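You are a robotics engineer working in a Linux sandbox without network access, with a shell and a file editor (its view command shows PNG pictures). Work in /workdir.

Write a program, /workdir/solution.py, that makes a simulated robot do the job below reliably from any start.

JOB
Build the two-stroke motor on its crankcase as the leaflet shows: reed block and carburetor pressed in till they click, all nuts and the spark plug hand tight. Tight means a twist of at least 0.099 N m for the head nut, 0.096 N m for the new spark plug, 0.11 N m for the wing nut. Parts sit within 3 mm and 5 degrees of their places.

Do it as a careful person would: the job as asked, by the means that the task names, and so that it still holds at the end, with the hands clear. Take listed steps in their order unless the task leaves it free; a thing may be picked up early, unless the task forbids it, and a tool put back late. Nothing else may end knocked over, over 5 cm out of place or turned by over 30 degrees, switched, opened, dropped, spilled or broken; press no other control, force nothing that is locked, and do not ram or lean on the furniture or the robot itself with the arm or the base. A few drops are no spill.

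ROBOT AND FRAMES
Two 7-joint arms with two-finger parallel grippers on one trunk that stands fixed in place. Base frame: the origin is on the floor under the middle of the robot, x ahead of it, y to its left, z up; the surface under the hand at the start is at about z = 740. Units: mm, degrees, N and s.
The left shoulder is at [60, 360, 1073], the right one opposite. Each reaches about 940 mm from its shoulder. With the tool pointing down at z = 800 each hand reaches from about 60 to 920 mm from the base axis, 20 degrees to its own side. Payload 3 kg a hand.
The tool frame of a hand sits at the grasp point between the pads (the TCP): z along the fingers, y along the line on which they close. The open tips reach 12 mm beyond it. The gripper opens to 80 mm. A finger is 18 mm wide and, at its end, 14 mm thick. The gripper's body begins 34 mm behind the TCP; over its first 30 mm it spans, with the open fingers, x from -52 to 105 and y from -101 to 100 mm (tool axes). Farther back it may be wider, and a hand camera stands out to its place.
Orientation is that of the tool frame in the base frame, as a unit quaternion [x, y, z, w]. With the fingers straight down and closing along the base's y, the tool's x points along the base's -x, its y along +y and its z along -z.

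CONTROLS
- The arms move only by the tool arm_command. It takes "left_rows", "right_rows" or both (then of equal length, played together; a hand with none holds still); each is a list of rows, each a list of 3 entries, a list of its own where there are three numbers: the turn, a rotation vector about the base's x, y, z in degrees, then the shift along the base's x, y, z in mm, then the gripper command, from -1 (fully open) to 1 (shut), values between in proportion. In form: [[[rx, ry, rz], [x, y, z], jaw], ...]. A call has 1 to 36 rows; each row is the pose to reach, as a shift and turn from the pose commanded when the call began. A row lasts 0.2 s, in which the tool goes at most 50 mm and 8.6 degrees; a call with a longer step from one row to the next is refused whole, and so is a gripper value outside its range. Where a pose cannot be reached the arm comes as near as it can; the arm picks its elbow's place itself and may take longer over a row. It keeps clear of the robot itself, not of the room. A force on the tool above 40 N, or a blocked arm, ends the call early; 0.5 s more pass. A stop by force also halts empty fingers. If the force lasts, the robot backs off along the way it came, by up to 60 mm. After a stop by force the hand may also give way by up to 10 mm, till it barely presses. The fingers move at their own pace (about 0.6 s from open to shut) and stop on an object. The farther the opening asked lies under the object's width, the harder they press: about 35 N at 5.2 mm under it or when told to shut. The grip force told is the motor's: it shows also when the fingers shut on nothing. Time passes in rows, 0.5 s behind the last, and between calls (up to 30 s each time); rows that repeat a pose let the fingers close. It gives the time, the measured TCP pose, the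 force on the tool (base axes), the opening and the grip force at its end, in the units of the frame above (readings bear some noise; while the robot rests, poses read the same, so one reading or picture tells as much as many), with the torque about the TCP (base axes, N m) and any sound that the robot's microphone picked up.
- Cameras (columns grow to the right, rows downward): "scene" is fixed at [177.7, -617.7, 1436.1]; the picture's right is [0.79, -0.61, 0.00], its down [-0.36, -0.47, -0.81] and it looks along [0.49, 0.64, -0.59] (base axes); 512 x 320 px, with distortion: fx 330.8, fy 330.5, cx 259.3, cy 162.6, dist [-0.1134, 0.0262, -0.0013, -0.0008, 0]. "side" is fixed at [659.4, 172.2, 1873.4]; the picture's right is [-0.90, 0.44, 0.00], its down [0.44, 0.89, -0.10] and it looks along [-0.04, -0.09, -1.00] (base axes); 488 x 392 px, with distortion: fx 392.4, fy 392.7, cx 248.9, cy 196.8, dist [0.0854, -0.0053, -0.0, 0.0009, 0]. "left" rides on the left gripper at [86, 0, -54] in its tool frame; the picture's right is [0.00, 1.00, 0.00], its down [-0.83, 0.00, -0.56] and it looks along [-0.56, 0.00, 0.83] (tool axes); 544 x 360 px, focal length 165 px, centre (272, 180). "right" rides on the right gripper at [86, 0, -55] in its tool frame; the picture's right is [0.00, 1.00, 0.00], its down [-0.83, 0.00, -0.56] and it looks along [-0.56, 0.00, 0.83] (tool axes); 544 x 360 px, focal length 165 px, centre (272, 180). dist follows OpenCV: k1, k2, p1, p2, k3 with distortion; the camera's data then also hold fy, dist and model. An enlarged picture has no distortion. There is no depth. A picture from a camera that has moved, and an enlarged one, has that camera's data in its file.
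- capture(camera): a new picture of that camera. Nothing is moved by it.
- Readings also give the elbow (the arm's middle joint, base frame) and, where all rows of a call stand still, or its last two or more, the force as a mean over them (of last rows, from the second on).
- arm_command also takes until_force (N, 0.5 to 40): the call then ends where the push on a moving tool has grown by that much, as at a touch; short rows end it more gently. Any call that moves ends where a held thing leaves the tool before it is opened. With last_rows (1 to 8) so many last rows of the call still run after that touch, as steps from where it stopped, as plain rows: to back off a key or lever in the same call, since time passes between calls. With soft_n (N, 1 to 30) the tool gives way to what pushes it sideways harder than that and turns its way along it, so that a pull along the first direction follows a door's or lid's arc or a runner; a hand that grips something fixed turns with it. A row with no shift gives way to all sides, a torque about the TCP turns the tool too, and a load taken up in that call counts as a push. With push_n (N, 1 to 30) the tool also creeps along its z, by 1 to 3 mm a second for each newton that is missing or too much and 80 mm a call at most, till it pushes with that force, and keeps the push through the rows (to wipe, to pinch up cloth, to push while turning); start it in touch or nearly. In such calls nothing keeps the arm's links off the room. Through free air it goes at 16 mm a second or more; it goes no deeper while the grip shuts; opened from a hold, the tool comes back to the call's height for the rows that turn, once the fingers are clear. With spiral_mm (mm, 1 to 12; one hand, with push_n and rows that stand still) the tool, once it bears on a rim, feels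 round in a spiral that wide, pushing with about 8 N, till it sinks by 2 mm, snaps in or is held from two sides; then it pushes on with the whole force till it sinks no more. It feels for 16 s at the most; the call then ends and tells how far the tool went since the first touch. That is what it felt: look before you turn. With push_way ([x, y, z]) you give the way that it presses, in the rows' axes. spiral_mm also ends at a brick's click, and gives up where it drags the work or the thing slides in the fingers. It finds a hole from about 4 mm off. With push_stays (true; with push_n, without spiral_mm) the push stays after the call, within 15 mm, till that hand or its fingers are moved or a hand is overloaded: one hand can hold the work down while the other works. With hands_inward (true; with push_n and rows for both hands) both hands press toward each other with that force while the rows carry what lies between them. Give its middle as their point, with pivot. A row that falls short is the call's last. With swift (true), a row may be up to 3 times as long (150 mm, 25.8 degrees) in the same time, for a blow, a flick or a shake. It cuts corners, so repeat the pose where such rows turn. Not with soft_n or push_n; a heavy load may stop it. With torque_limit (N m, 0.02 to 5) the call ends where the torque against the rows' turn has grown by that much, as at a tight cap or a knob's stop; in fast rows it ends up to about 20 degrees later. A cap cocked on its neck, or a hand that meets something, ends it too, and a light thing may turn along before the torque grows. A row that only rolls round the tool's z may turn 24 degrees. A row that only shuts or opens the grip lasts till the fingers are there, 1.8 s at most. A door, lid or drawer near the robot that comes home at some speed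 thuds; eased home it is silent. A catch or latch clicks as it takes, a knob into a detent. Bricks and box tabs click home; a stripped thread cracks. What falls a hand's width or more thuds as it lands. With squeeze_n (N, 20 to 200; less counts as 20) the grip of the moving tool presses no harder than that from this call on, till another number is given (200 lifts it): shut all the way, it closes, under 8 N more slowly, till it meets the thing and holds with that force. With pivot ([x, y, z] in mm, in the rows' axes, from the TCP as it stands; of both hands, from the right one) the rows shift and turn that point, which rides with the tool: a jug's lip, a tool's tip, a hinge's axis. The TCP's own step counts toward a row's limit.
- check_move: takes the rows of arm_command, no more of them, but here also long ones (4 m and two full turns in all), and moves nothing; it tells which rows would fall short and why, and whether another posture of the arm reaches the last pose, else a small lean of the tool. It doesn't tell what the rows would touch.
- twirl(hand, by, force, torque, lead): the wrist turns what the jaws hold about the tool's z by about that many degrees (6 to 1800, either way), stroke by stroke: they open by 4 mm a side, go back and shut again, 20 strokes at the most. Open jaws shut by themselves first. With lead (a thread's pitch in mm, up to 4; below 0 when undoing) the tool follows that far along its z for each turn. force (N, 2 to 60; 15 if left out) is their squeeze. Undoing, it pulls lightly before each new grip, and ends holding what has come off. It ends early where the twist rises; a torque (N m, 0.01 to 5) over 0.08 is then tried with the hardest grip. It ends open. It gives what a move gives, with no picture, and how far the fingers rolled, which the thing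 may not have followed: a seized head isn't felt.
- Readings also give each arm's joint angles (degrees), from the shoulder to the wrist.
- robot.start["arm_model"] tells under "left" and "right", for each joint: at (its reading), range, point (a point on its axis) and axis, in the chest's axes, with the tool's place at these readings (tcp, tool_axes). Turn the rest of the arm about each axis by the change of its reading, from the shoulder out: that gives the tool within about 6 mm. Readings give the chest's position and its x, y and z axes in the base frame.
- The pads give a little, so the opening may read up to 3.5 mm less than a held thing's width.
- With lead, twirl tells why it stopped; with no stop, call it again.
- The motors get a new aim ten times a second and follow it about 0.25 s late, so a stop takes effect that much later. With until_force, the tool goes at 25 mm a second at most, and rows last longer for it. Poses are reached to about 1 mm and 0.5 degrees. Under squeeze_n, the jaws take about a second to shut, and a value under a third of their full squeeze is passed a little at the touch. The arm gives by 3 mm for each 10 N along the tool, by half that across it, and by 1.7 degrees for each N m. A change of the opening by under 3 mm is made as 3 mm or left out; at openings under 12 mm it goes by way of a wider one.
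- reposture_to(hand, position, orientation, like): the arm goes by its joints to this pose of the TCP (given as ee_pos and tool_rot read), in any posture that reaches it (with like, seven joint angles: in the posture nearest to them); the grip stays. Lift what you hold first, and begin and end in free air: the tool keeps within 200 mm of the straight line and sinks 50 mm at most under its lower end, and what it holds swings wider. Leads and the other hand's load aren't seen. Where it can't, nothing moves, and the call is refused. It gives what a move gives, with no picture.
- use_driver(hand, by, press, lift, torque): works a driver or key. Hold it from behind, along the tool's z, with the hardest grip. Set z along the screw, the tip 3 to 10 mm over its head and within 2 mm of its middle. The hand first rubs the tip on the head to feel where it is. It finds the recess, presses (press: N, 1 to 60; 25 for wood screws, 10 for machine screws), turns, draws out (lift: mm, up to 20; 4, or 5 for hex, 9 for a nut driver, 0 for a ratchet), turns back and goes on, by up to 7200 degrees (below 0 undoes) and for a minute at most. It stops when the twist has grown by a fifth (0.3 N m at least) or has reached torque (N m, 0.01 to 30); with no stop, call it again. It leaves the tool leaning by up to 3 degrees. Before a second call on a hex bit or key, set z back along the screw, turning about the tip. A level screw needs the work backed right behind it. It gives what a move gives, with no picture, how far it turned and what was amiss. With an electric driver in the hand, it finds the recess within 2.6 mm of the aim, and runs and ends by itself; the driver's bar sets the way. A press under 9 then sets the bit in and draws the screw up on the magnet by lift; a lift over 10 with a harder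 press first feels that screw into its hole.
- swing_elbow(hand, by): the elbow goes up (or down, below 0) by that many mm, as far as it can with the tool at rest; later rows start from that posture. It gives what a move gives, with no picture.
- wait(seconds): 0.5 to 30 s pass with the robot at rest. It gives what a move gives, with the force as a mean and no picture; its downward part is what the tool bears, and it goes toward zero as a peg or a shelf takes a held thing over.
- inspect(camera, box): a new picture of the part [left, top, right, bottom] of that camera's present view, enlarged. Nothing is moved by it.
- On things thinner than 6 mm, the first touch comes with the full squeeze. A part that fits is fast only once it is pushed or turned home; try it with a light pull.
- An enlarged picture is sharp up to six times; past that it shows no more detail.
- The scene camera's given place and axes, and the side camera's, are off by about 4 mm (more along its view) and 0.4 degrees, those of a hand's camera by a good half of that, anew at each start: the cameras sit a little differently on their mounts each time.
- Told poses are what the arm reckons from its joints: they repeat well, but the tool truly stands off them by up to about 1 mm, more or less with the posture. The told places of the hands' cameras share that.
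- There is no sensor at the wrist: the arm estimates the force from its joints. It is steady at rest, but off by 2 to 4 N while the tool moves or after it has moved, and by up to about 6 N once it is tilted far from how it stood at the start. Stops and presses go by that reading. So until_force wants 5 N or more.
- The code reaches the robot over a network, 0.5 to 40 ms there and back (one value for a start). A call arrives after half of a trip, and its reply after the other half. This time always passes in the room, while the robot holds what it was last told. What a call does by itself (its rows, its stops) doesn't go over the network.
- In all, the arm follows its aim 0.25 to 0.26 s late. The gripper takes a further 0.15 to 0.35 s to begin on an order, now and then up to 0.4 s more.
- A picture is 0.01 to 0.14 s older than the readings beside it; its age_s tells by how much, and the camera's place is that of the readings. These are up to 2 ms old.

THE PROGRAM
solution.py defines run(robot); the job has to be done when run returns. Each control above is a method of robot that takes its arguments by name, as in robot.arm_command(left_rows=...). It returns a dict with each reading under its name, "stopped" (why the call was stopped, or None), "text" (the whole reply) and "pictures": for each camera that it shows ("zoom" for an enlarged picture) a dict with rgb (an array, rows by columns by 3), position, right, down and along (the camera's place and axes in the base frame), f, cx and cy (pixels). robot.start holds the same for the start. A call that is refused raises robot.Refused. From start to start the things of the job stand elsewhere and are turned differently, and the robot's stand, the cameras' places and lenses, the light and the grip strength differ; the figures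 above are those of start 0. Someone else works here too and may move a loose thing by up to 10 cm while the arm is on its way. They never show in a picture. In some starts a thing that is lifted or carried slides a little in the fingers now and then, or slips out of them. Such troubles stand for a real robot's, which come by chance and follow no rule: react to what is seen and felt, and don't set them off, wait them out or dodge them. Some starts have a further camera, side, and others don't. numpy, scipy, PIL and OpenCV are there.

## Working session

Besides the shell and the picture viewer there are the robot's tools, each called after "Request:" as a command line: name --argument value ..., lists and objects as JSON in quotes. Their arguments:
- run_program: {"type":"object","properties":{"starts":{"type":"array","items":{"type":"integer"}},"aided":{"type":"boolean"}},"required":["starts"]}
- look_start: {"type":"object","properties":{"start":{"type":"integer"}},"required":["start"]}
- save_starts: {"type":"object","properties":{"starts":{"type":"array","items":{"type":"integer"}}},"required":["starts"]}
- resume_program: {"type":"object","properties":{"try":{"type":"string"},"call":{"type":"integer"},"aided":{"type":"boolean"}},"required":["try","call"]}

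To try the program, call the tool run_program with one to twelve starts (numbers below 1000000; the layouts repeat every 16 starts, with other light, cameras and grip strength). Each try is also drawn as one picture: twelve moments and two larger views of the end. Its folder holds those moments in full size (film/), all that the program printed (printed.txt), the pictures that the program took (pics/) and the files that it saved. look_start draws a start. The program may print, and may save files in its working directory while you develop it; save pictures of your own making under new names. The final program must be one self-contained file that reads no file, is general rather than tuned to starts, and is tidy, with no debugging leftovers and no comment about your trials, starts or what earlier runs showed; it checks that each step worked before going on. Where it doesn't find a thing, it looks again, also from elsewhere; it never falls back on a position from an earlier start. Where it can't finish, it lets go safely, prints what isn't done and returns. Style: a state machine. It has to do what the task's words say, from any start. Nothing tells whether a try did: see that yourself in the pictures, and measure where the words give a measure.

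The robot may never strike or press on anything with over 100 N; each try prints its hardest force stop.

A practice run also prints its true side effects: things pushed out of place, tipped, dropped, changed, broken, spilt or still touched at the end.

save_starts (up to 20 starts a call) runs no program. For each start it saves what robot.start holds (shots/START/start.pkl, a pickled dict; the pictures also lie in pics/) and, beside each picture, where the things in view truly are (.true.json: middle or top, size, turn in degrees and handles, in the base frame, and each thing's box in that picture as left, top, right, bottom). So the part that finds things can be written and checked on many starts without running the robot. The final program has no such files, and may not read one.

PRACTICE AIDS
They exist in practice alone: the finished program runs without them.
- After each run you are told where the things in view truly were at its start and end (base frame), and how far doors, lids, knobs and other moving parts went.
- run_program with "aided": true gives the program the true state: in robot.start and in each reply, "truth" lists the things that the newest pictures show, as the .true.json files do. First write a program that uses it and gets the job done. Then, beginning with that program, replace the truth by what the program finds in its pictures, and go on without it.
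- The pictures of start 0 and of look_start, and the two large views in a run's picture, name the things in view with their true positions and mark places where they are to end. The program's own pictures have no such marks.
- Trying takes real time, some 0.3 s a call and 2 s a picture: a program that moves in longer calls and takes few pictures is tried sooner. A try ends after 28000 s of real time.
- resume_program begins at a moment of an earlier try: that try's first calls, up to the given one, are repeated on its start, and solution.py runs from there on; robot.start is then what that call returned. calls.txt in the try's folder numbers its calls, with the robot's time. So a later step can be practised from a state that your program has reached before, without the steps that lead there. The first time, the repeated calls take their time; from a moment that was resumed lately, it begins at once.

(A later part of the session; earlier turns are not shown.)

View /tmp/a.png

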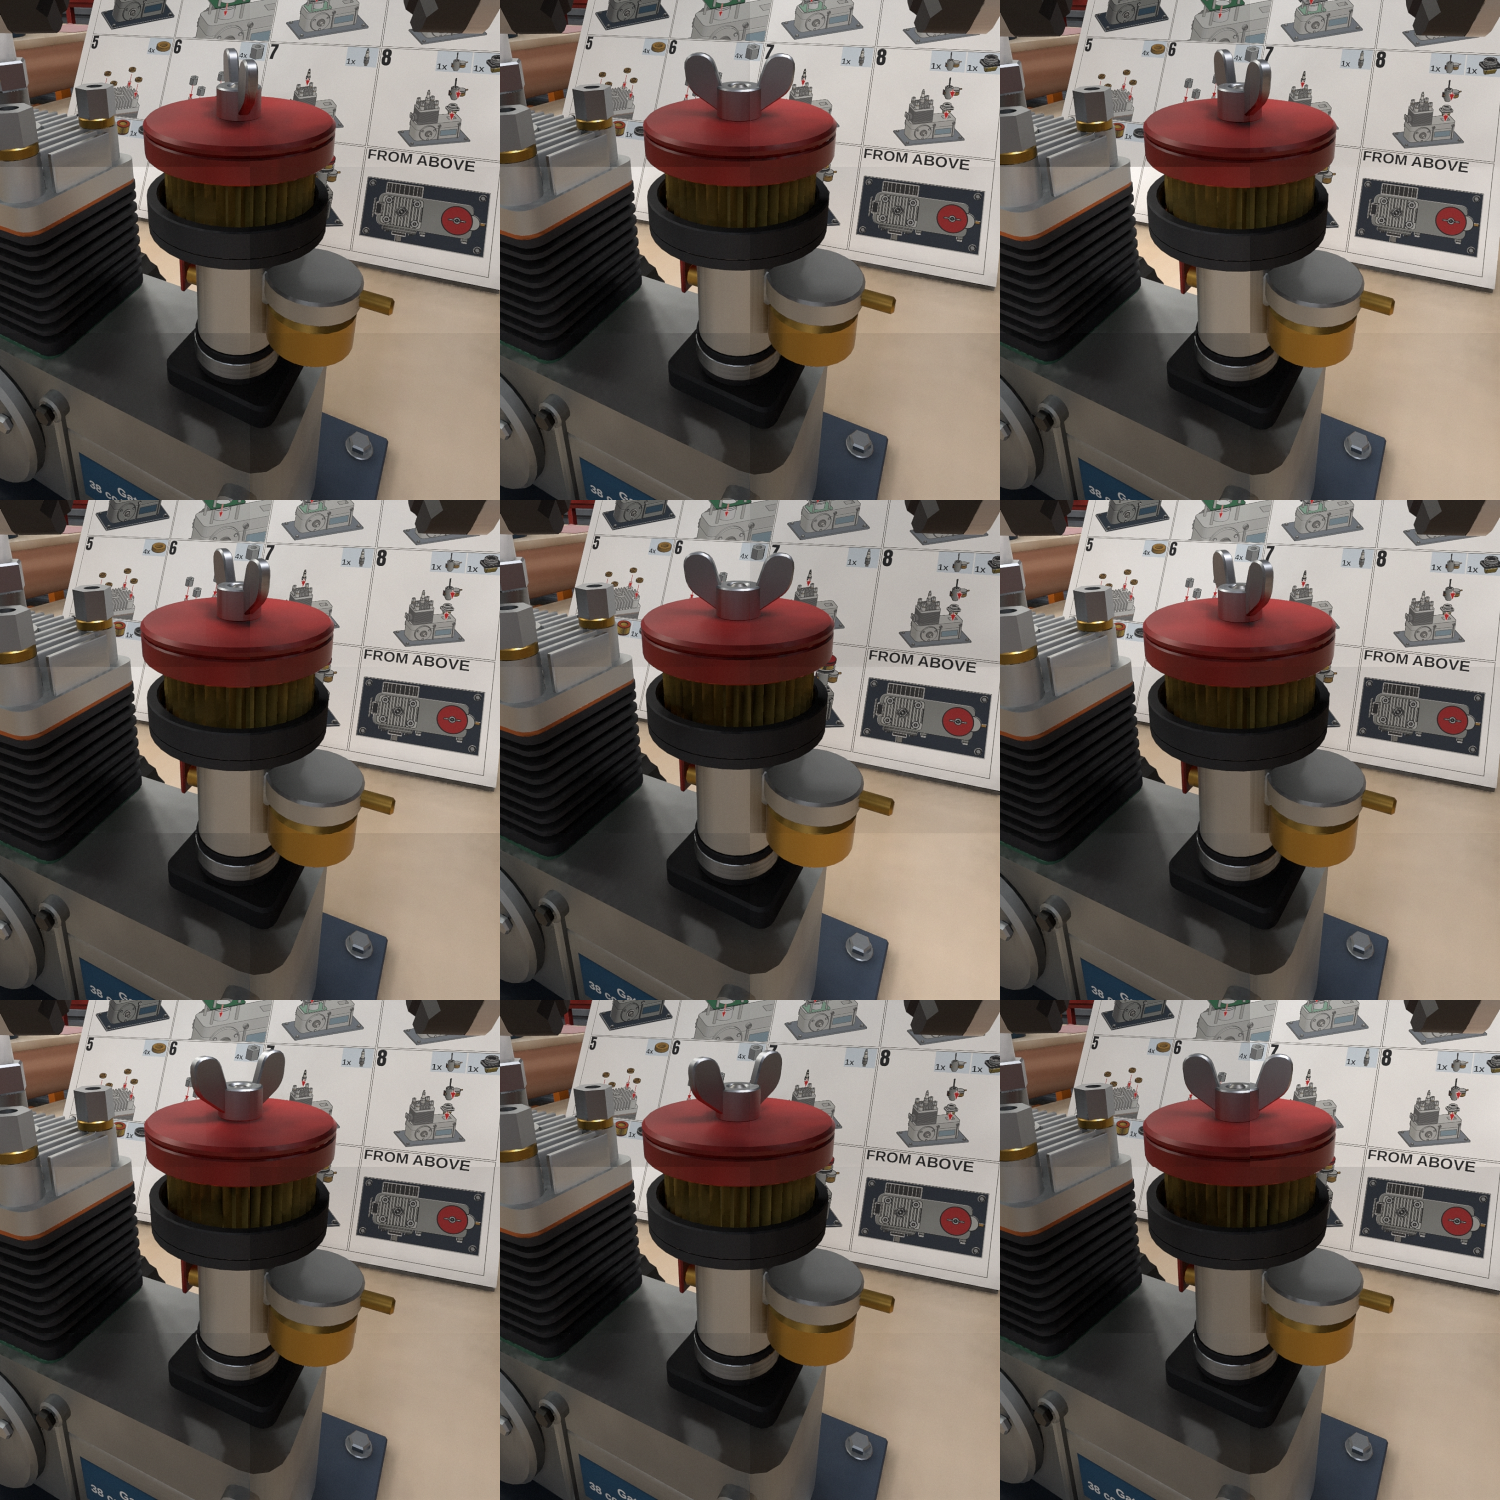

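```bash
cd /workdir; cat dev/p6_job.py
```

```text
# ---------------------------------------------------------------- the job

HOVER, CRUISE = 75.0, 260.0
WORK_AREA = ((560, -360), (920, 360))
CALIBRATION_POSES = ((0, 0), (0, 75), (30, 0), (0, -75), (0, -150), (35, -160))
SURVEY_SHIFTS = ((0, 0), (-60, 110), (70, -90), (60, 130), (-80, -100))
SEARCH_ROLLS, SEARCH_OFFSETS = (0, -130, 80), (0, 0, 0, 0, 300, -300, 150, -150, 0, -400, 400)
ENGINE_BOX = [(x, y, z) for x, z in ((-50, 0), (135, 0), (-32, 95), (32, 95)) for y in (-38, 38)]
MAX_SETBACKS, MAX_STAGES, MAX_PRESSES = 8, 70, 3
SEATED, THREAD_LEAD = 2.6, 4.5
TWIST = 0.16
WING_TRAVEL, WING_PITCH, WING_STROKE = 5.0, 0.8, 24.0
FORK_GAP, FORK_PLAY, FORK_STOP = 9.0, 18.0, 0.1

# Tightening the wing nut drags the carburetor round a little, so it goes in turned the other way by this much.
CARB_LEAD = 1.5

# Where fingertips can press the push fits home once a part is on: their gap, and the height over the part's seat.
PRESS_POINTS = {REED_BLOCK: (16, 21), CARB: (12, 42), WING: (38, 0)}


class Setback(Exception):
    """A stage didn't work out, but may on another go."""


class Stuck(Exception):
    """The job can't go on."""


def around(shape, pose, border):
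    points = apply(pose, shape.edges[:, :3])
    return np.vstack([points + border * way for way in np.vstack([np.eye(3), -np.eye(3)])[[0, 1, 3, 4]]])


def surely(stop):
    if stop:
        raise Setback(stop)


class Builder:
    """The state machine: each state is a method that does one stage and returns the state that follows."""

    def __init__(self, robot):
        self.sounds = []
        self.hands = [Hand(robot, side, self.sounds) for side in ("left", "right")]
        self.engine, self.fixtures, self.lost = {}, {}, {}
        self.loose, self.fitted, self.failed_plans = [], [], []
        self.plan = self.held = None
        self.thread_left = WING_TRAVEL
        self.stages = self.setbacks = self.surveys = self.searches = self.presses = self.torque_stops = self.slips = 0

    def run(self):
        state = self.find_crankcase
        while state is not None:
            self.stages += 1
            try:
                state = state()
            except (Setback, Stuck) as why:
                print(f"{self.step[0].name}: {why}")
                self.setbacks += 1
                state = self.give_up if isinstance(why, Stuck) or self.setbacks > MAX_SETBACKS else self.recover
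            if self.stages == MAX_STAGES:
                state = self.give_up

    # What is known

    @property
    def step(self):
        return STEPS[min(len(self.fitted), len(STEPS) - 1)]

    @property
    def wanted(self):
        return [kind for kind, _ in STEPS[len(self.fitted):]]

    def bench(self, hand):
        return self.engine[hand][2, 3] - DECK_HEIGHT

    def motor_solids(self, hand):
        return [solid.placed(self.engine[hand]) for solid in self.motor().solids]

    def motor(self):
        """The crankcase and what is on it as one shape."""
        edges = [moved_edges(thing.kind.shape.edges, thing.pose) for thing in self.fitted if thing.kind.finish != "screw"]
        return Shape([CRANKCASE.edges, *edges],
                     CRANKCASE.solids + [solid for thing in self.fitted for solid in thing.solids], 360, 2.0, 0.1)

    def terrain(self, hand, things, without=None):
        """The bench with the motor, the fixtures and the given things on it."""
        solids = self.motor_solids(hand) + [solid for thing in things for solid in thing.solids]
        solids += [solid for shape, pose in self.fixtures.items() if shape is not without for solid in shape.placed(pose)]
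        return Terrain(solids, min(map(self.bench, self.hands)) - 0.5)

    def others(self, thing):
        return [other for other in self.loose if other is not thing]

    def lose(self, thing, place):
        self.loose, self.lost[thing.kind.part] = self.others(thing), np.array([*place[:2], self.bench(self.hands[0])])

    def missing(self):
        """The parts that have been lost and not seen since."""
        return [part for part in self.lost if room_for(part, self.loose, self.wanted)]

    def seat(self, hand):
        """Where the present step's part belongs."""
        return self.engine[hand] @ frame(self.step[1])

    def open_fits(self):
        """How many of the push fits up to the present step haven't clicked home, or have popped out again."""
        due = sum(kind.finish == "press" for kind, _ in STEPS[:len(self.fitted) + 1])
        return due - self.sounds.count("snap") + self.sounds.count("pop")

    @property
    def tight(self):
        """A single stop at the torque may be a chance snag; two in a row are the seat."""
        return self.torque_stops >= 2

    def holding(self):
        return self.held is not None and self.plan.hand.gap > self.plan.grip.width - self.plan.grip.give

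    def check_hold(self):
        if not self.holding():
            raise Setback("it slipped out")

    def height(self):
        """How far the held part is above its seat."""
        hand = self.plan.hand
        return (hand.pose @ self.held @ inverse(self.plan.righting) - self.seat(hand))[2, 3]

    def target(self, height):
        """The tool's pose that holds the part so high over where it is to go."""
        plan = self.plan
        seat = self.seat(plan.hand) if plan.spot is None else plan.spot
        wanted = shifted(seat @ frame(yaw=plan.yaw) @ plan.righting, height * UP)
        if plan.thing.kind.shape.period <= 60:
            wanted = frame(wanted[:3, 3], yaw_of(wanted @ plan.hold @ self.held))
        return wanted @ inverse(self.held)

    # Getting about

    def travel(self, hand, goal):
        """Takes the other hand out of the way, and this one to the goal."""
        for other in self.hands:
            if other is not hand and norm((other.pose - other.rest)[:3, 3]) > 20:
                self.retire(other)
        if hand.askew:
            self.retire(hand)
        self.cross(hand, goal)

    def retire(self, hand):
        """Takes the hand to its rest, and there puts the arm back in its usual posture if it has drifted from it."""
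        try:
            self.cross(hand, hand.rest)
        finally:
            if hand.askew and hand.pose[2, 3] > self.bench(hand) + CRUISE:
                hand.straighten()

    def cross(self, hand, goal):
        """Goes up, across and down to the goal, or as near above it as is safe."""
        laden = self.held is not None and hand is self.plan.hand
        terrain, start = self.terrain(hand, self.others(self.plan.thing if laden else None)), hand.pose

        def room(pose):
            below = terrain.headroom(apply(pose @ self.held, self.plan.thing.kind.shape.hull))[-1] if laden else math.inf
            return min(below, headroom(hand, pose, FULL_GAP, terrain)[-1])

        def lifted(pose, height):
            return hand.within_reach(shifted(pose, max(0.0, height - pose[2, 3]) * UP), 5)

        for _ in range(3):
            goal = lifted(goal, goal[2, 3] + 3 - room(hand.within_reach(goal, 5)))
        height = max(goal[2, 3], min(start[2, 3], terrain.bench + CRUISE))
        for _ in range(4):
            lack = 15 - min(map(room, hand.route(lifted(start, height), lifted(goal, height), 40)))
            if lack < 1:
                break
            height += lack
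        surely(hand.move(lifted(start, height), lifted(goal, height), goal))

    def nearer_hand(self, place):
        return min(self.hands, key=lambda hand: norm(place - hand.shoulder))

    def easiest(self, ways, gap):
        """Of these hands and poses, the least awkward."""
        terrain = self.terrain(self.hands[0], self.loose)
        return min(ways, key=lambda way: strain(way[0], shifted(way[1], 6 * UP), gap, terrain)[0])

    def upright_at(self, place, gap):
        """The hand, and its upright pose, that get best to this place in the crankcase's frame."""
        return self.easiest([(hand, frame(apply(self.engine[hand], place), yaw, 180))
                             for hand in self.hands for yaw in ALL_ROUND], gap)

    # Looking

    def register(self, hand):
        """Brings the hand's idea of the crankcase's place up to date."""
        top = self.seat(hand)[:3, 3] + (self.step[0].entry - 12) * UP
        view = hand.look(top + square(45, 45))
        if self.held is not None:
            view.blockers += self.plan.thing.kind.shape.placed(view.tool @ self.held, 1.5)
        spread = np.array([0.1, 0.1, 0.05, 0.01, 0.01, 0.05])
        self.engine[hand] = fit([view], self.motor(), self.engine[hand], spread, (4, 3, 2, 1.5))

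    def study_hold(self):
        """Looks where the part now lies in the fingers."""
        self.check_hold()
        plan = self.plan
        if plan.grip.blind:
            return
        shape = plan.grip.held_shape or plan.thing.kind.shape
        view = plan.hand.look(around(shape, plan.hand.pose @ self.held, 5))
        step, small = 0.5 * shape.step, shape.radius < 10
        turn = min(6.0, math.degrees(2.5 * step / shape.radius))
        poses = [view.tool @ frame(pitch=turn * pitch, roll=turn * roll) @ self.held
                 for pitch in (0, -1, 1, -2, 2, -3, 3) for roll in (0, -1, 1)]
        shifts = grid(step, (0, 0) if small else (-4, 4), (-2.5, 2.5), (-3, 12))
        spread = np.array([0.1 if small else 1.0, 1, 3, 2, 2, 1.5 if shape.period else 0.01])
        pose, clear = track(view, shape, poses, shifts, step, spread, view.tool)
        held = inverse(view.tool) @ pose
        note("held", held[:3, 3], "slid", (held - self.held)[:3, 3], turn_between(self.held, held), clear)
        if clear > 0.25:
            self.held = held

    def seen_on_guide(self, low, high):
        """The pose in which the present part is seen between these heights over its seat; None if it isn't."""
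        hand, kind = self.plan.hand, self.step[0]
        seat = self.seat(hand) @ frame(yaw=self.plan.yaw)
        view = hand.look(np.vstack([around(kind.shape, shifted(seat, height * UP), 8) for height in (max(low, 0), high - 8)]))
        view.blockers += self.motor_solids(hand)
        turning = kind.finish in ("screw", "spin")
        poses = [turned(seat, yaw) for yaw in (yaw_steps(kind.shape, 0.8) if turning else [0])]
        found, clear = track(view, kind.shape, poses, grid(0.7, (0, 0), (0, 0), (low, high)), 0.7,
                             np.array([0.1, 0.1, high, 0.5, 0.5, 90 if turning else 1]), np.eye(4))
        note("verify", (inverse(seat) @ found)[:3, 3], turn_between(seat, found), clear)
        there = clear > 0.75 * kind.clear and (found - seat)[2, 3] > -SEATED and has_tint(view, kind, found)
        return found if there else None

    def wing_nut(self, height):
        """The wing nut's pose on its stud."""
        hand = self.plan.hand
        pose = frame(self.seat(hand)[:3, 3] + height * UP)
        view = hand.look(around(WING_NUT, pose, 5))
        _, pose = peaks(view, WING_NUT, pose, 1, 0.5)[0]
        pose = fit([view], WING_NUT, pose, np.array([0.5, 0.5, 0.3, 0.01, 0.01, 10]), (4, 3, 2))
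        note("wing nut", (pose - self.seat(hand))[:3, 3], yaw_of(pose), clarity(view, WING_NUT, pose))
        if (clarity(view, WING_NUT, pose) or 0) < 0.2:
            raise Setback("it isn't seen on its stud")
        return pose

    # The states: getting to know the bench

    def find_crankcase(self):
        views = [hand.first_view for hand in self.hands]
        for back, aside in SURVEY_SHIFTS:
            clear, pose = best_sighting(views, CRANKCASE, WORK_AREA, BENCH_HEIGHT + DECK_HEIGHT, 120)
            if clear > 0.3:
                break
            for hand in self.hands:
                hand.move(frame((520 + back, hand.sign * (260 + aside), 1130), pitch=187))
            corners = [(x, y, BENCH_HEIGHT) for x, y in itertools.product(*zip(*WORK_AREA))]
            views = [hand.look(corners, 2) for hand in self.hands]
        else:
            raise Stuck("the crankcase isn't in sight")
        self.engine = {hand: pose for hand in self.hands}
        behind = (pose[:2, 3] + (80, -120), pose[:2, 3] + (320, 360))
        self.fixtures[LEAFLET] = best_sighting(views, LEAFLET, behind, BENCH_HEIGHT, 50)[1]
        return self.calibrate_cameras

    def calibrate_cameras(self):
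        for hand in self.hands:
            poses, views = [], []
            for lean, roll in CALIBRATION_POSES:
                pose = hand.leaning(apply(self.engine[hand], (30, 0, 30)), lean, roll) @ frame((0, 0, -125))
                self.travel(hand, hand.within_reach(pose, 15))
                poses.append(hand.pose)
                views.append(hand.look(apply(self.engine[hand], ENGINE_BOX)))
            hand.settle_mount(poses, views)
            _, pose = peaks(views[0], CRANKCASE, self.engine[hand], 14, 2, 12)[0]
            hand.correction, self.engine[hand] = calibrate(views, CRANKCASE, pose)
            if np.median([clarity(view, CRANKCASE, self.engine[hand]) or 0 for view in views]) < 0.35:
                raise Stuck("the crankcase isn't where it seemed to be")
        return self.survey

    def survey(self):
        """Looks over both halves of the bench for the parts that are still to go on, each time from elsewhere."""
        back, aside = SURVEY_SHIFTS[self.surveys % len(SURVEY_SHIFTS)]
        sights = []
        for hand in self.hands[::-1]:
            hand.asked_gap = FULL_GAP
            middle = self.engine[hand][:3, 3] + (5 + 0.7 * back, hand.sign * (250 + 0.7 * aside), -DECK_HEIGHT)
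            pose = frame(pitch=187)
            self.travel(hand, shifted(pose, middle + (-90, hand.sign * 0.3 * aside, 380) - (pose @ hand.mount)[:3, 3]))
            view = hand.look(middle + [(x, y, 0) for x in (-235, 210) for y in (-235, 235)], 4)
            sights.append((view, (middle[:2] - 240, middle[:2] + 240), middle[2]))
        for shape in (BOARD, RACK):
            clear, pose = max((seen for view, area, bench in sights for seen in sightings(view, shape, area, bench, 3)),
                              key=lambda seen: seen[0])
            if clear > 0.5 and norm((pose - self.fixtures.get(shape, pose))[:2, 3]) < 110:
                self.fixtures[shape] = frame((*pose[:2, 3], min(map(self.bench, self.hands))), yaw_of(pose))
        wanted, ground = self.wanted, self.terrain(self.hands[0], [])
        seen = [(float(thing.seen_closely), thing) for thing in self.loose]
        for sight, kind in itertools.product(sights, dict.fromkeys(wanted)):
            seen += things_seen(*sight, kind, wanted.count(kind), ground)
        self.loose = sort_out(seen, wanted)
        self.surveys += 1
        return self.choose

    def strays(self, hand, part, poses, middle, half):
        """Looks from these poses for a part within `half` of the middle; tells the likeliest finds first."""
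        views, engine, hand.asked_gap = [], self.engine[hand], FULL_GAP
        for pose in poses:
            self.travel(hand, pose)
            views.append(hand.look(middle + square(half, half) * 1.2, 4 if half > 100 else None))
< truncated lines 316-425 >
... kind, spot, [yaw for yaw in laid if onward[yaw]])
                    plan = self.cheapest(replace(plan, cost=plan.cost + onward[plan.yaw].cost) for plan in plans)
                if plan:
                    return plan
        return None

    def approach(self):
        """Goes over the part and takes a close look at it."""
        plan = self.plan
        hand, thing, shape = plan.hand, plan.thing, plan.thing.kind.shape
        hand.asked_gap = FULL_GAP
        self.travel(hand, shifted(plan.grasp, HOVER * UP))
        view = hand.look(np.vstack([around(shape, turned(thing.pose, yaw), 10) for yaw in (0, 180)]))
        _, pose = peaks(view, shape, thing.pose, 10, 0.6 * shape.step, 60 if shape.period == 60 else 24)[0]
        pose = fit([view], shape, pose, lying(shape, 3, 1.5 if shape.radius > 20 else 0.05, 8))
        if (clarity(view, shape, pose) or 0) < 0.8 * thing.kind.clear or not has_tint(view, thing.kind, pose):
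            raise Setback(f"the {thing.kind.name} isn't where it was")
        thing.pose = shape.not_under(pose, self.bench(hand) - 0.2)
        if shape is CYLINDER and exhaust_shown(view, turned(pose, 180)) > exhaust_shown(view, pose):
            thing.pose = turned(thing.pose, 180)
            self.setbacks += 1
            return self.choose
        return self.grip

    def grip(self):
        plan = self.plan
        hand, thing, shape = plan.hand, plan.thing, plan.thing.kind.shape
        hand.set_gap(plan.grip.open_gap)
        surely(hand.move(shifted(plan.grasp, 35 * thing.pose[:3, 2]), pace=20))
        stop = hand.move(shifted(plan.grasp, 2.5 * plan.grounded * UP), pace=4, until_force=10)
        if (hand.pose - plan.grasp)[2, 3] > 3 + 2.5 * plan.grounded:
            surely(stop)
        for tries_left in (1, 0):
            view = hand.look(around(shape, thing.pose, 4))
            if not plan.grip.blind:
                pose, clear = track(view, shape, [thing.pose], square(0.4 * shape.step, 3), 0.4 * shape.step,
                                    lying(shape, 3, 2, 3), np.eye(4))
                if clear < 0.25:
                    raise Setback("it isn't between the fingers")
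                thing.pose = pose
            off = (plan.grasp - view.tool)[:3, 3] * (1, 1, 0)
            if norm(off) < 0.9 or not tries_left:
                break
            hand.move(shifted(hand.aim, off), until_force=8)
        looked_from, pressing = hand.pose, {}
        if plan.grounded and hand.move(shifted(hand.aim, -6 * UP), pace=1, until_force=6):
            pressing = {"push_n": 4, "push_way": (-UP).tolist()}
            hand.command([np.zeros(6)] * 3, **pressing)
        hand.set_gap(0, squeeze_n=plan.grip.squeeze, **pressing)
        if not -plan.grip.give < hand.gap - plan.grip.width < 2 + 0.4 * abs(plan.rock):
            raise Setback("the grip missed it")
        self.held = inverse(shifted(view.tool, plan.grounded * (hand.pose - looked_from)[2, 3] * UP)) @ thing.pose
        note("before", self.held[:3, 3], "plan", inverse(plan.hold)[:3, 3])
        self.held[1, 3] = (frame(roll=-plan.rock) @ inverse(plan.hold))[1, 3]
        surely(hand.move(shifted(hand.pose, 25 * UP), pace=6))
        self.study_hold()
        return self.carry

    def carry(self):
        plan = self.plan
        self.travel(plan.hand, self.target(35 + plan.thing.kind.entry * (plan.spot is None)))
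        self.study_hold()
        return self.insert if plan.spot is None else self.set_down

    def set_down(self):
        plan = self.plan
        hand, thing = plan.hand, plan.thing
        surely(hand.move(self.target(24), pace=12))
        hand.move(self.target(-3), pace=1.5, until_force=6)
        self.check_hold()
        pose = hand.pose @ self.held @ inverse(plan.righting)
        thing.kind, thing.pose = plan.becomes, frame((*pose[:2, 3], plan.spot[2, 3]), yaw_of(pose))
        self.let_go(40)
        return self.choose

    def let_go(self, rise):
        hand = self.plan.hand
        hand.set_gap(self.plan.grip.open_gap)
        self.held = None
        surely(hand.move(shifted(hand.pose, rise * UP), pace=10))

    # The states: fitting it

    def insert(self):
        """Threads the part onto its studs or into its hole, and lowers it as far as the hand may go."""
        plan = self.plan
        hand, kind = plan.hand, self.step[0]
        self.register(hand)
        surely(hand.move(self.target(kind.entry + 8), pace=12))
        self.study_hold()
        surely(hand.move(self.target(kind.entry + 3), pace=3))
        room = headroom(hand, self.target(0), plan.grip.open_gap, self.terrain(hand, self.others(plan.thing)))[0]
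        sunk = (inverse(plan.hold) - self.held)[2, 3] if kind.release[0] else 0.0
        plan.release = max(kind.release[0] + sunk, 1 - room, 0)
        bottom = plan.release or -2.0
        stop = hand.move(self.target(bottom if kind.finish == "screw" else max(kind.entry - 6, bottom)), pace=0.8, until_force=6)
        self.check_hold()
        note("first down to", self.height(), stop is not None)
        if stop and self.height() > kind.entry - 1.8:
            hand.command([np.zeros(6)] * 2, push_n=9, spiral_mm=4, push_way=(-UP).tolist())
            self.check_hold()
            note("spiral to", self.height(), (hand.pose - self.target(0))[:2, 3])
            if self.height() > kind.entry - 1.8 and not hand.move(shifted(hand.aim, 8 * UP), pace=1, until_force=9):
                raise Setback("it doesn't find its way in")
        if kind.finish == "screw":
            return self.screw if kind is not SPARK_PLUG else self.release
        if self.height() > bottom + 1:
            hand.move(shifted(hand.aim, (bottom - self.height()) * UP), pace=2, until_force=10)
            self.check_hold()
        note("down to", self.height(), "of", plan.release)
        if kind.finish == "press":
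            hand.push_down(25)
        elif self.height() > plan.release + 2.5:
            raise Setback("it sticks on the way down")
        return self.release

    def release(self):
        self.let_go(35 + max(0.0, self.step[0].entry - self.plan.release))
        return self.verify

    def verify(self):
        """Looks whether the part is on its seat, and what it still needs."""
        plan = self.plan
        hand, kind = plan.hand, self.step[0]
        hand.set_gap(FULL_GAP)
        pose = self.seen_on_guide(-4, kind.entry + 3 if kind.finish != "drop" else 8)
        for roll in (-120, 20):
            if pose is None:
                self.travel(hand, hand.leaning(self.seat(hand)[:3, 3] + (kind.entry + 60) * UP, 0, roll))
                pose = self.seen_on_guide(-4, kind.entry + 3)
        if pose is None:
            self.lose(plan.thing, self.seat(hand)[:3, 3])
            self.plan = None
            raise Setback("it isn't on the motor")
        plan.thing.kind, plan.thing.pose = kind, pose
        seated = (pose - self.seat(hand))[2, 3] < SEATED
        unclicked = self.open_fits() > 0 or kind.finish == "press" and not seated
        if kind in PRESS_POINTS and unclicked and self.presses < MAX_PRESSES:
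            return self.press_home
        self.presses = 0
        if kind.finish == "screw" and not (self.tight and seated):
            return self.regrip
        if kind.finish == "spin" and not self.tight:
            return self.run_down
        if not seated:
            self.plan = None
            raise Setback("it isn't down on its seat")
        self.engine[hand] = shifted(self.engine[hand], 0.4 * (pose - self.seat(hand))[2, 3] * UP)
        self.loose.remove(plan.thing)
        self.fitted.append(Thing(kind, frame(self.step[1], plan.yaw)))
        self.stages, self.setbacks, self.failed_plans = 0, 0, []
        return self.choose

    def regrip(self):
        """Sets the open fingers upright round the hexagon of a part that stands in or on its thread."""
        plan, kind = self.plan, self.step[0]
        height = (plan.thing.pose - self.seat(plan.hand))[2, 3]
        tip, gap = (14, 28) if kind is SPARK_PLUG else (2, 25)
        plan.hand, goal = self.upright_at(self.step[1] + (height + tip + TIP) * UP, gap)
        hand = plan.hand
        self.travel(hand, shifted(goal, 55 * UP))
        hand.set_gap(gap)
        self.register(hand)
        goal[:2, 3] = self.seat(hand)[:2, 3]
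        surely(hand.move(goal, pace=4, until_force=8))
        if self.tight:
            hand.twirl(-360, lead=-1.0)
        return self.screw

    def twist(self, by, squeeze, **options):
        stop = self.plan.hand.twirl(by, squeeze, torque=TWIST, **options)
        self.torque_stops = self.torque_stops + 1 if "torque" in str(stop) else self.torque_stops if stop else 0
        return stop

    def screw(self):
        self.held, self.torque_stops = None, 0
        for _ in range(7):
            stop = self.twist(1800, 15, lead=1.0)
            if self.tight:
                return self.release
            if "torque" not in str(stop):
                surely(stop)
        raise Setback("it doesn't come tight")

    def press_home(self):
        """Presses on the topmost part with the fingertips, so that the push fits under it click."""
        gap, height = PRESS_POINTS[self.step[0]]
        hand, top = self.upright_at(self.step[1] + (height + TIP) * UP, gap)
        self.plan.hand = hand
        self.travel(hand, shifted(top, 55 * UP))
        hand.set_gap(gap)
        hand.move(shifted(top, 4 * UP), pace=5, until_force=8)
        hand.push_down(25 + 3 * self.presses)
        self.presses += 1
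        hand.move(shifted(top, 12 * UP), pace=3)
        hand.move(shifted(top, 55 * UP))
        return self.verify

    def stroke_from(self, height, yaw, least):
        """The tool's pose over the stud, at this yaw or its opposite, from which it can turn at least so far
        clockwise, and how far it can."""
        hand = self.plan.hand
        last = turned(hand.leaning(self.seat(hand)[:3, 3] + height * UP, 0, sum(hand.roll_range) / 2), -100)
        turn = (yaw - yaw_of(last) - least) % 180 + least
        return turned(last, turn), turn

    def run_down(self):
        """Runs the wing nut nearly down in the loose fork of the fingers: a firm grip would lever the carburetor out."""
        hand, nut = self.plan.hand, self.plan.thing
        self.thread_left = max(self.thread_left, (nut.pose - self.seat(hand))[2, 3] - 1.5)
        if self.thread_left < FORK_STOP + 0.05:
            return self.tighten
        self.travel(hand, self.stroke_from(self.thread_left + 22 + TIP, yaw_of(hand.pose), 0)[0])
        hand.set_gap(FORK_GAP, squeeze_n=200)
        nut.pose = self.wing_nut(self.thread_left)
        while self.thread_left > FORK_STOP + 0.05:
            start, room = self.stroke_from(self.thread_left + 11 + TIP, yaw_of(nut.pose), FORK_PLAY + 10)
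            turn = min(room - FORK_PLAY, 360 * (self.thread_left - FORK_STOP) / WING_PITCH)
            hand.settle(shifted(start, 11 * UP), 0.6)
            surely(hand.move(start, pace=3, until_force=6))
            hand.move(turned(start, -turn - FORK_PLAY))
            hand.move(shifted(hand.aim, 12 * UP), pace=6)
            before, nut.pose = nut.pose, self.wing_nut(self.thread_left - WING_PITCH * turn / 360)
            lag = (turn - yaw_of(before) + yaw_of(nut.pose) + 20) % 180 - 20
            note("turned by", turn - lag, "lag", lag)
            self.thread_left -= WING_PITCH * (turn - lag) / 360
            if lag > 15:
                break
        return self.tighten

    def tighten(self):
        """One short stroke on the wing nut, from a well-centred grip on the wings' ends or, if that slips, their faces."""
        hand, nut, height = self.plan.hand, self.plan.thing, max(0, self.thread_left)
        gap, tip, across, squeeze = (42, 6, 90, 40) if self.slips < 2 else (12, 9.8, 0, 15)
        expected, open_fits = yaw_of(nut.pose), self.open_fits()
        self.travel(hand, self.stroke_from(height + 22 + TIP, expected + across, 45)[0])
        hand.set_gap(gap)
        seen = [self.wing_nut(height)]
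        start, _ = self.stroke_from(height + tip + TIP, yaw_of(seen[0]) + across, 45)
        hand.move(shifted(start, (hand.pose - start)[2, 3] * UP))
        surely(hand.move(start, pace=4, until_force=8))
        seen.append(self.wing_nut(height))
        lags = [wrapped(yaw_of(pose) - expected, 180) for pose in seen]
        lag = float(np.median([0, *lags]))
        start = turned(start, lag - lags[0])
        start[:2, 3] = seen[-1][:2, 3]
        hand.settle(start, 0.25)
        turn = WING_STROKE / 3 if self.twist(WING_STROKE, squeeze) else WING_STROKE
        nut.pose = turned(nut.pose, lag - turn)
        self.thread_left -= WING_PITCH * (turn - lag) / 360
        self.slips += lag > 0.6 * WING_STROKE
        hand.set_gap(gap)
        TT(self, hand)
        surely(hand.move(shifted(hand.pose, 20 * UP)))
        return self.release if self.tight or self.open_fits() > max(0, open_fits) else self.tighten

    # The states: troubles and the end

    def recover(self):
        """Backs away after a setback. A part that is still held gets another go, or is put back."""
        plan = self.plan
        if plan is None:
            return self.survey if LEAFLET in self.fixtures and self.hands[1].calibrated else self.calibrate_cameras
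        hand = plan.hand
        if self.holding():
            if self.setbacks % 3 == 0:
                plan.put_back()
            return self.carry
        lost, self.held = self.held is not None, None
        if not lost:
            self.failed_plans.append(plan)
            hand.set_gap(max(hand.gap, plan.grip.open_gap))
        over_seat = plan.spot is None and norm((hand.pose - self.seat(hand))[:2, 3]) < 45
        hand.move(hand.within_reach(shifted(hand.pose, 50 * UP), 4), pace=15)
        if over_seat:
            return self.verify
        astray = lost or plan.thing.kind.part in self.lost
        self.lose(plan.thing, (2 * hand.pose + plan.thing.pose)[:3, 3] / 3 if lost else plan.thing.pose[:3, 3])
        self.plan = None
        return self.choose if astray else self.survey

    def give_up(self):
        if self.holding():
            hand = self.plan.hand
            self.plan.put_back()
            with contextlib.suppress(Setback):
                self.cross(hand, self.target(30))
            hand.move(shifted(hand.pose, -250 * UP), pace=4, until_force=8)
            with contextlib.suppress(Setback):
                self.let_go(50)
        print("Not done:", ", ".join(kind.name for kind in self.wanted))
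        return self.finish

    def finish(self):
        self.held = None
        for hand in self.hands if self.engine else ():
            with contextlib.suppress(Setback):
                self.cross(hand, hand.rest)
        if len(self.fitted) == len(STEPS):
            print("The motor is built." if self.open_fits() <= 0 else "Not done: a push fit hasn't clicked home.")
        return None


def run(robot):
    Builder(robot).run()
```

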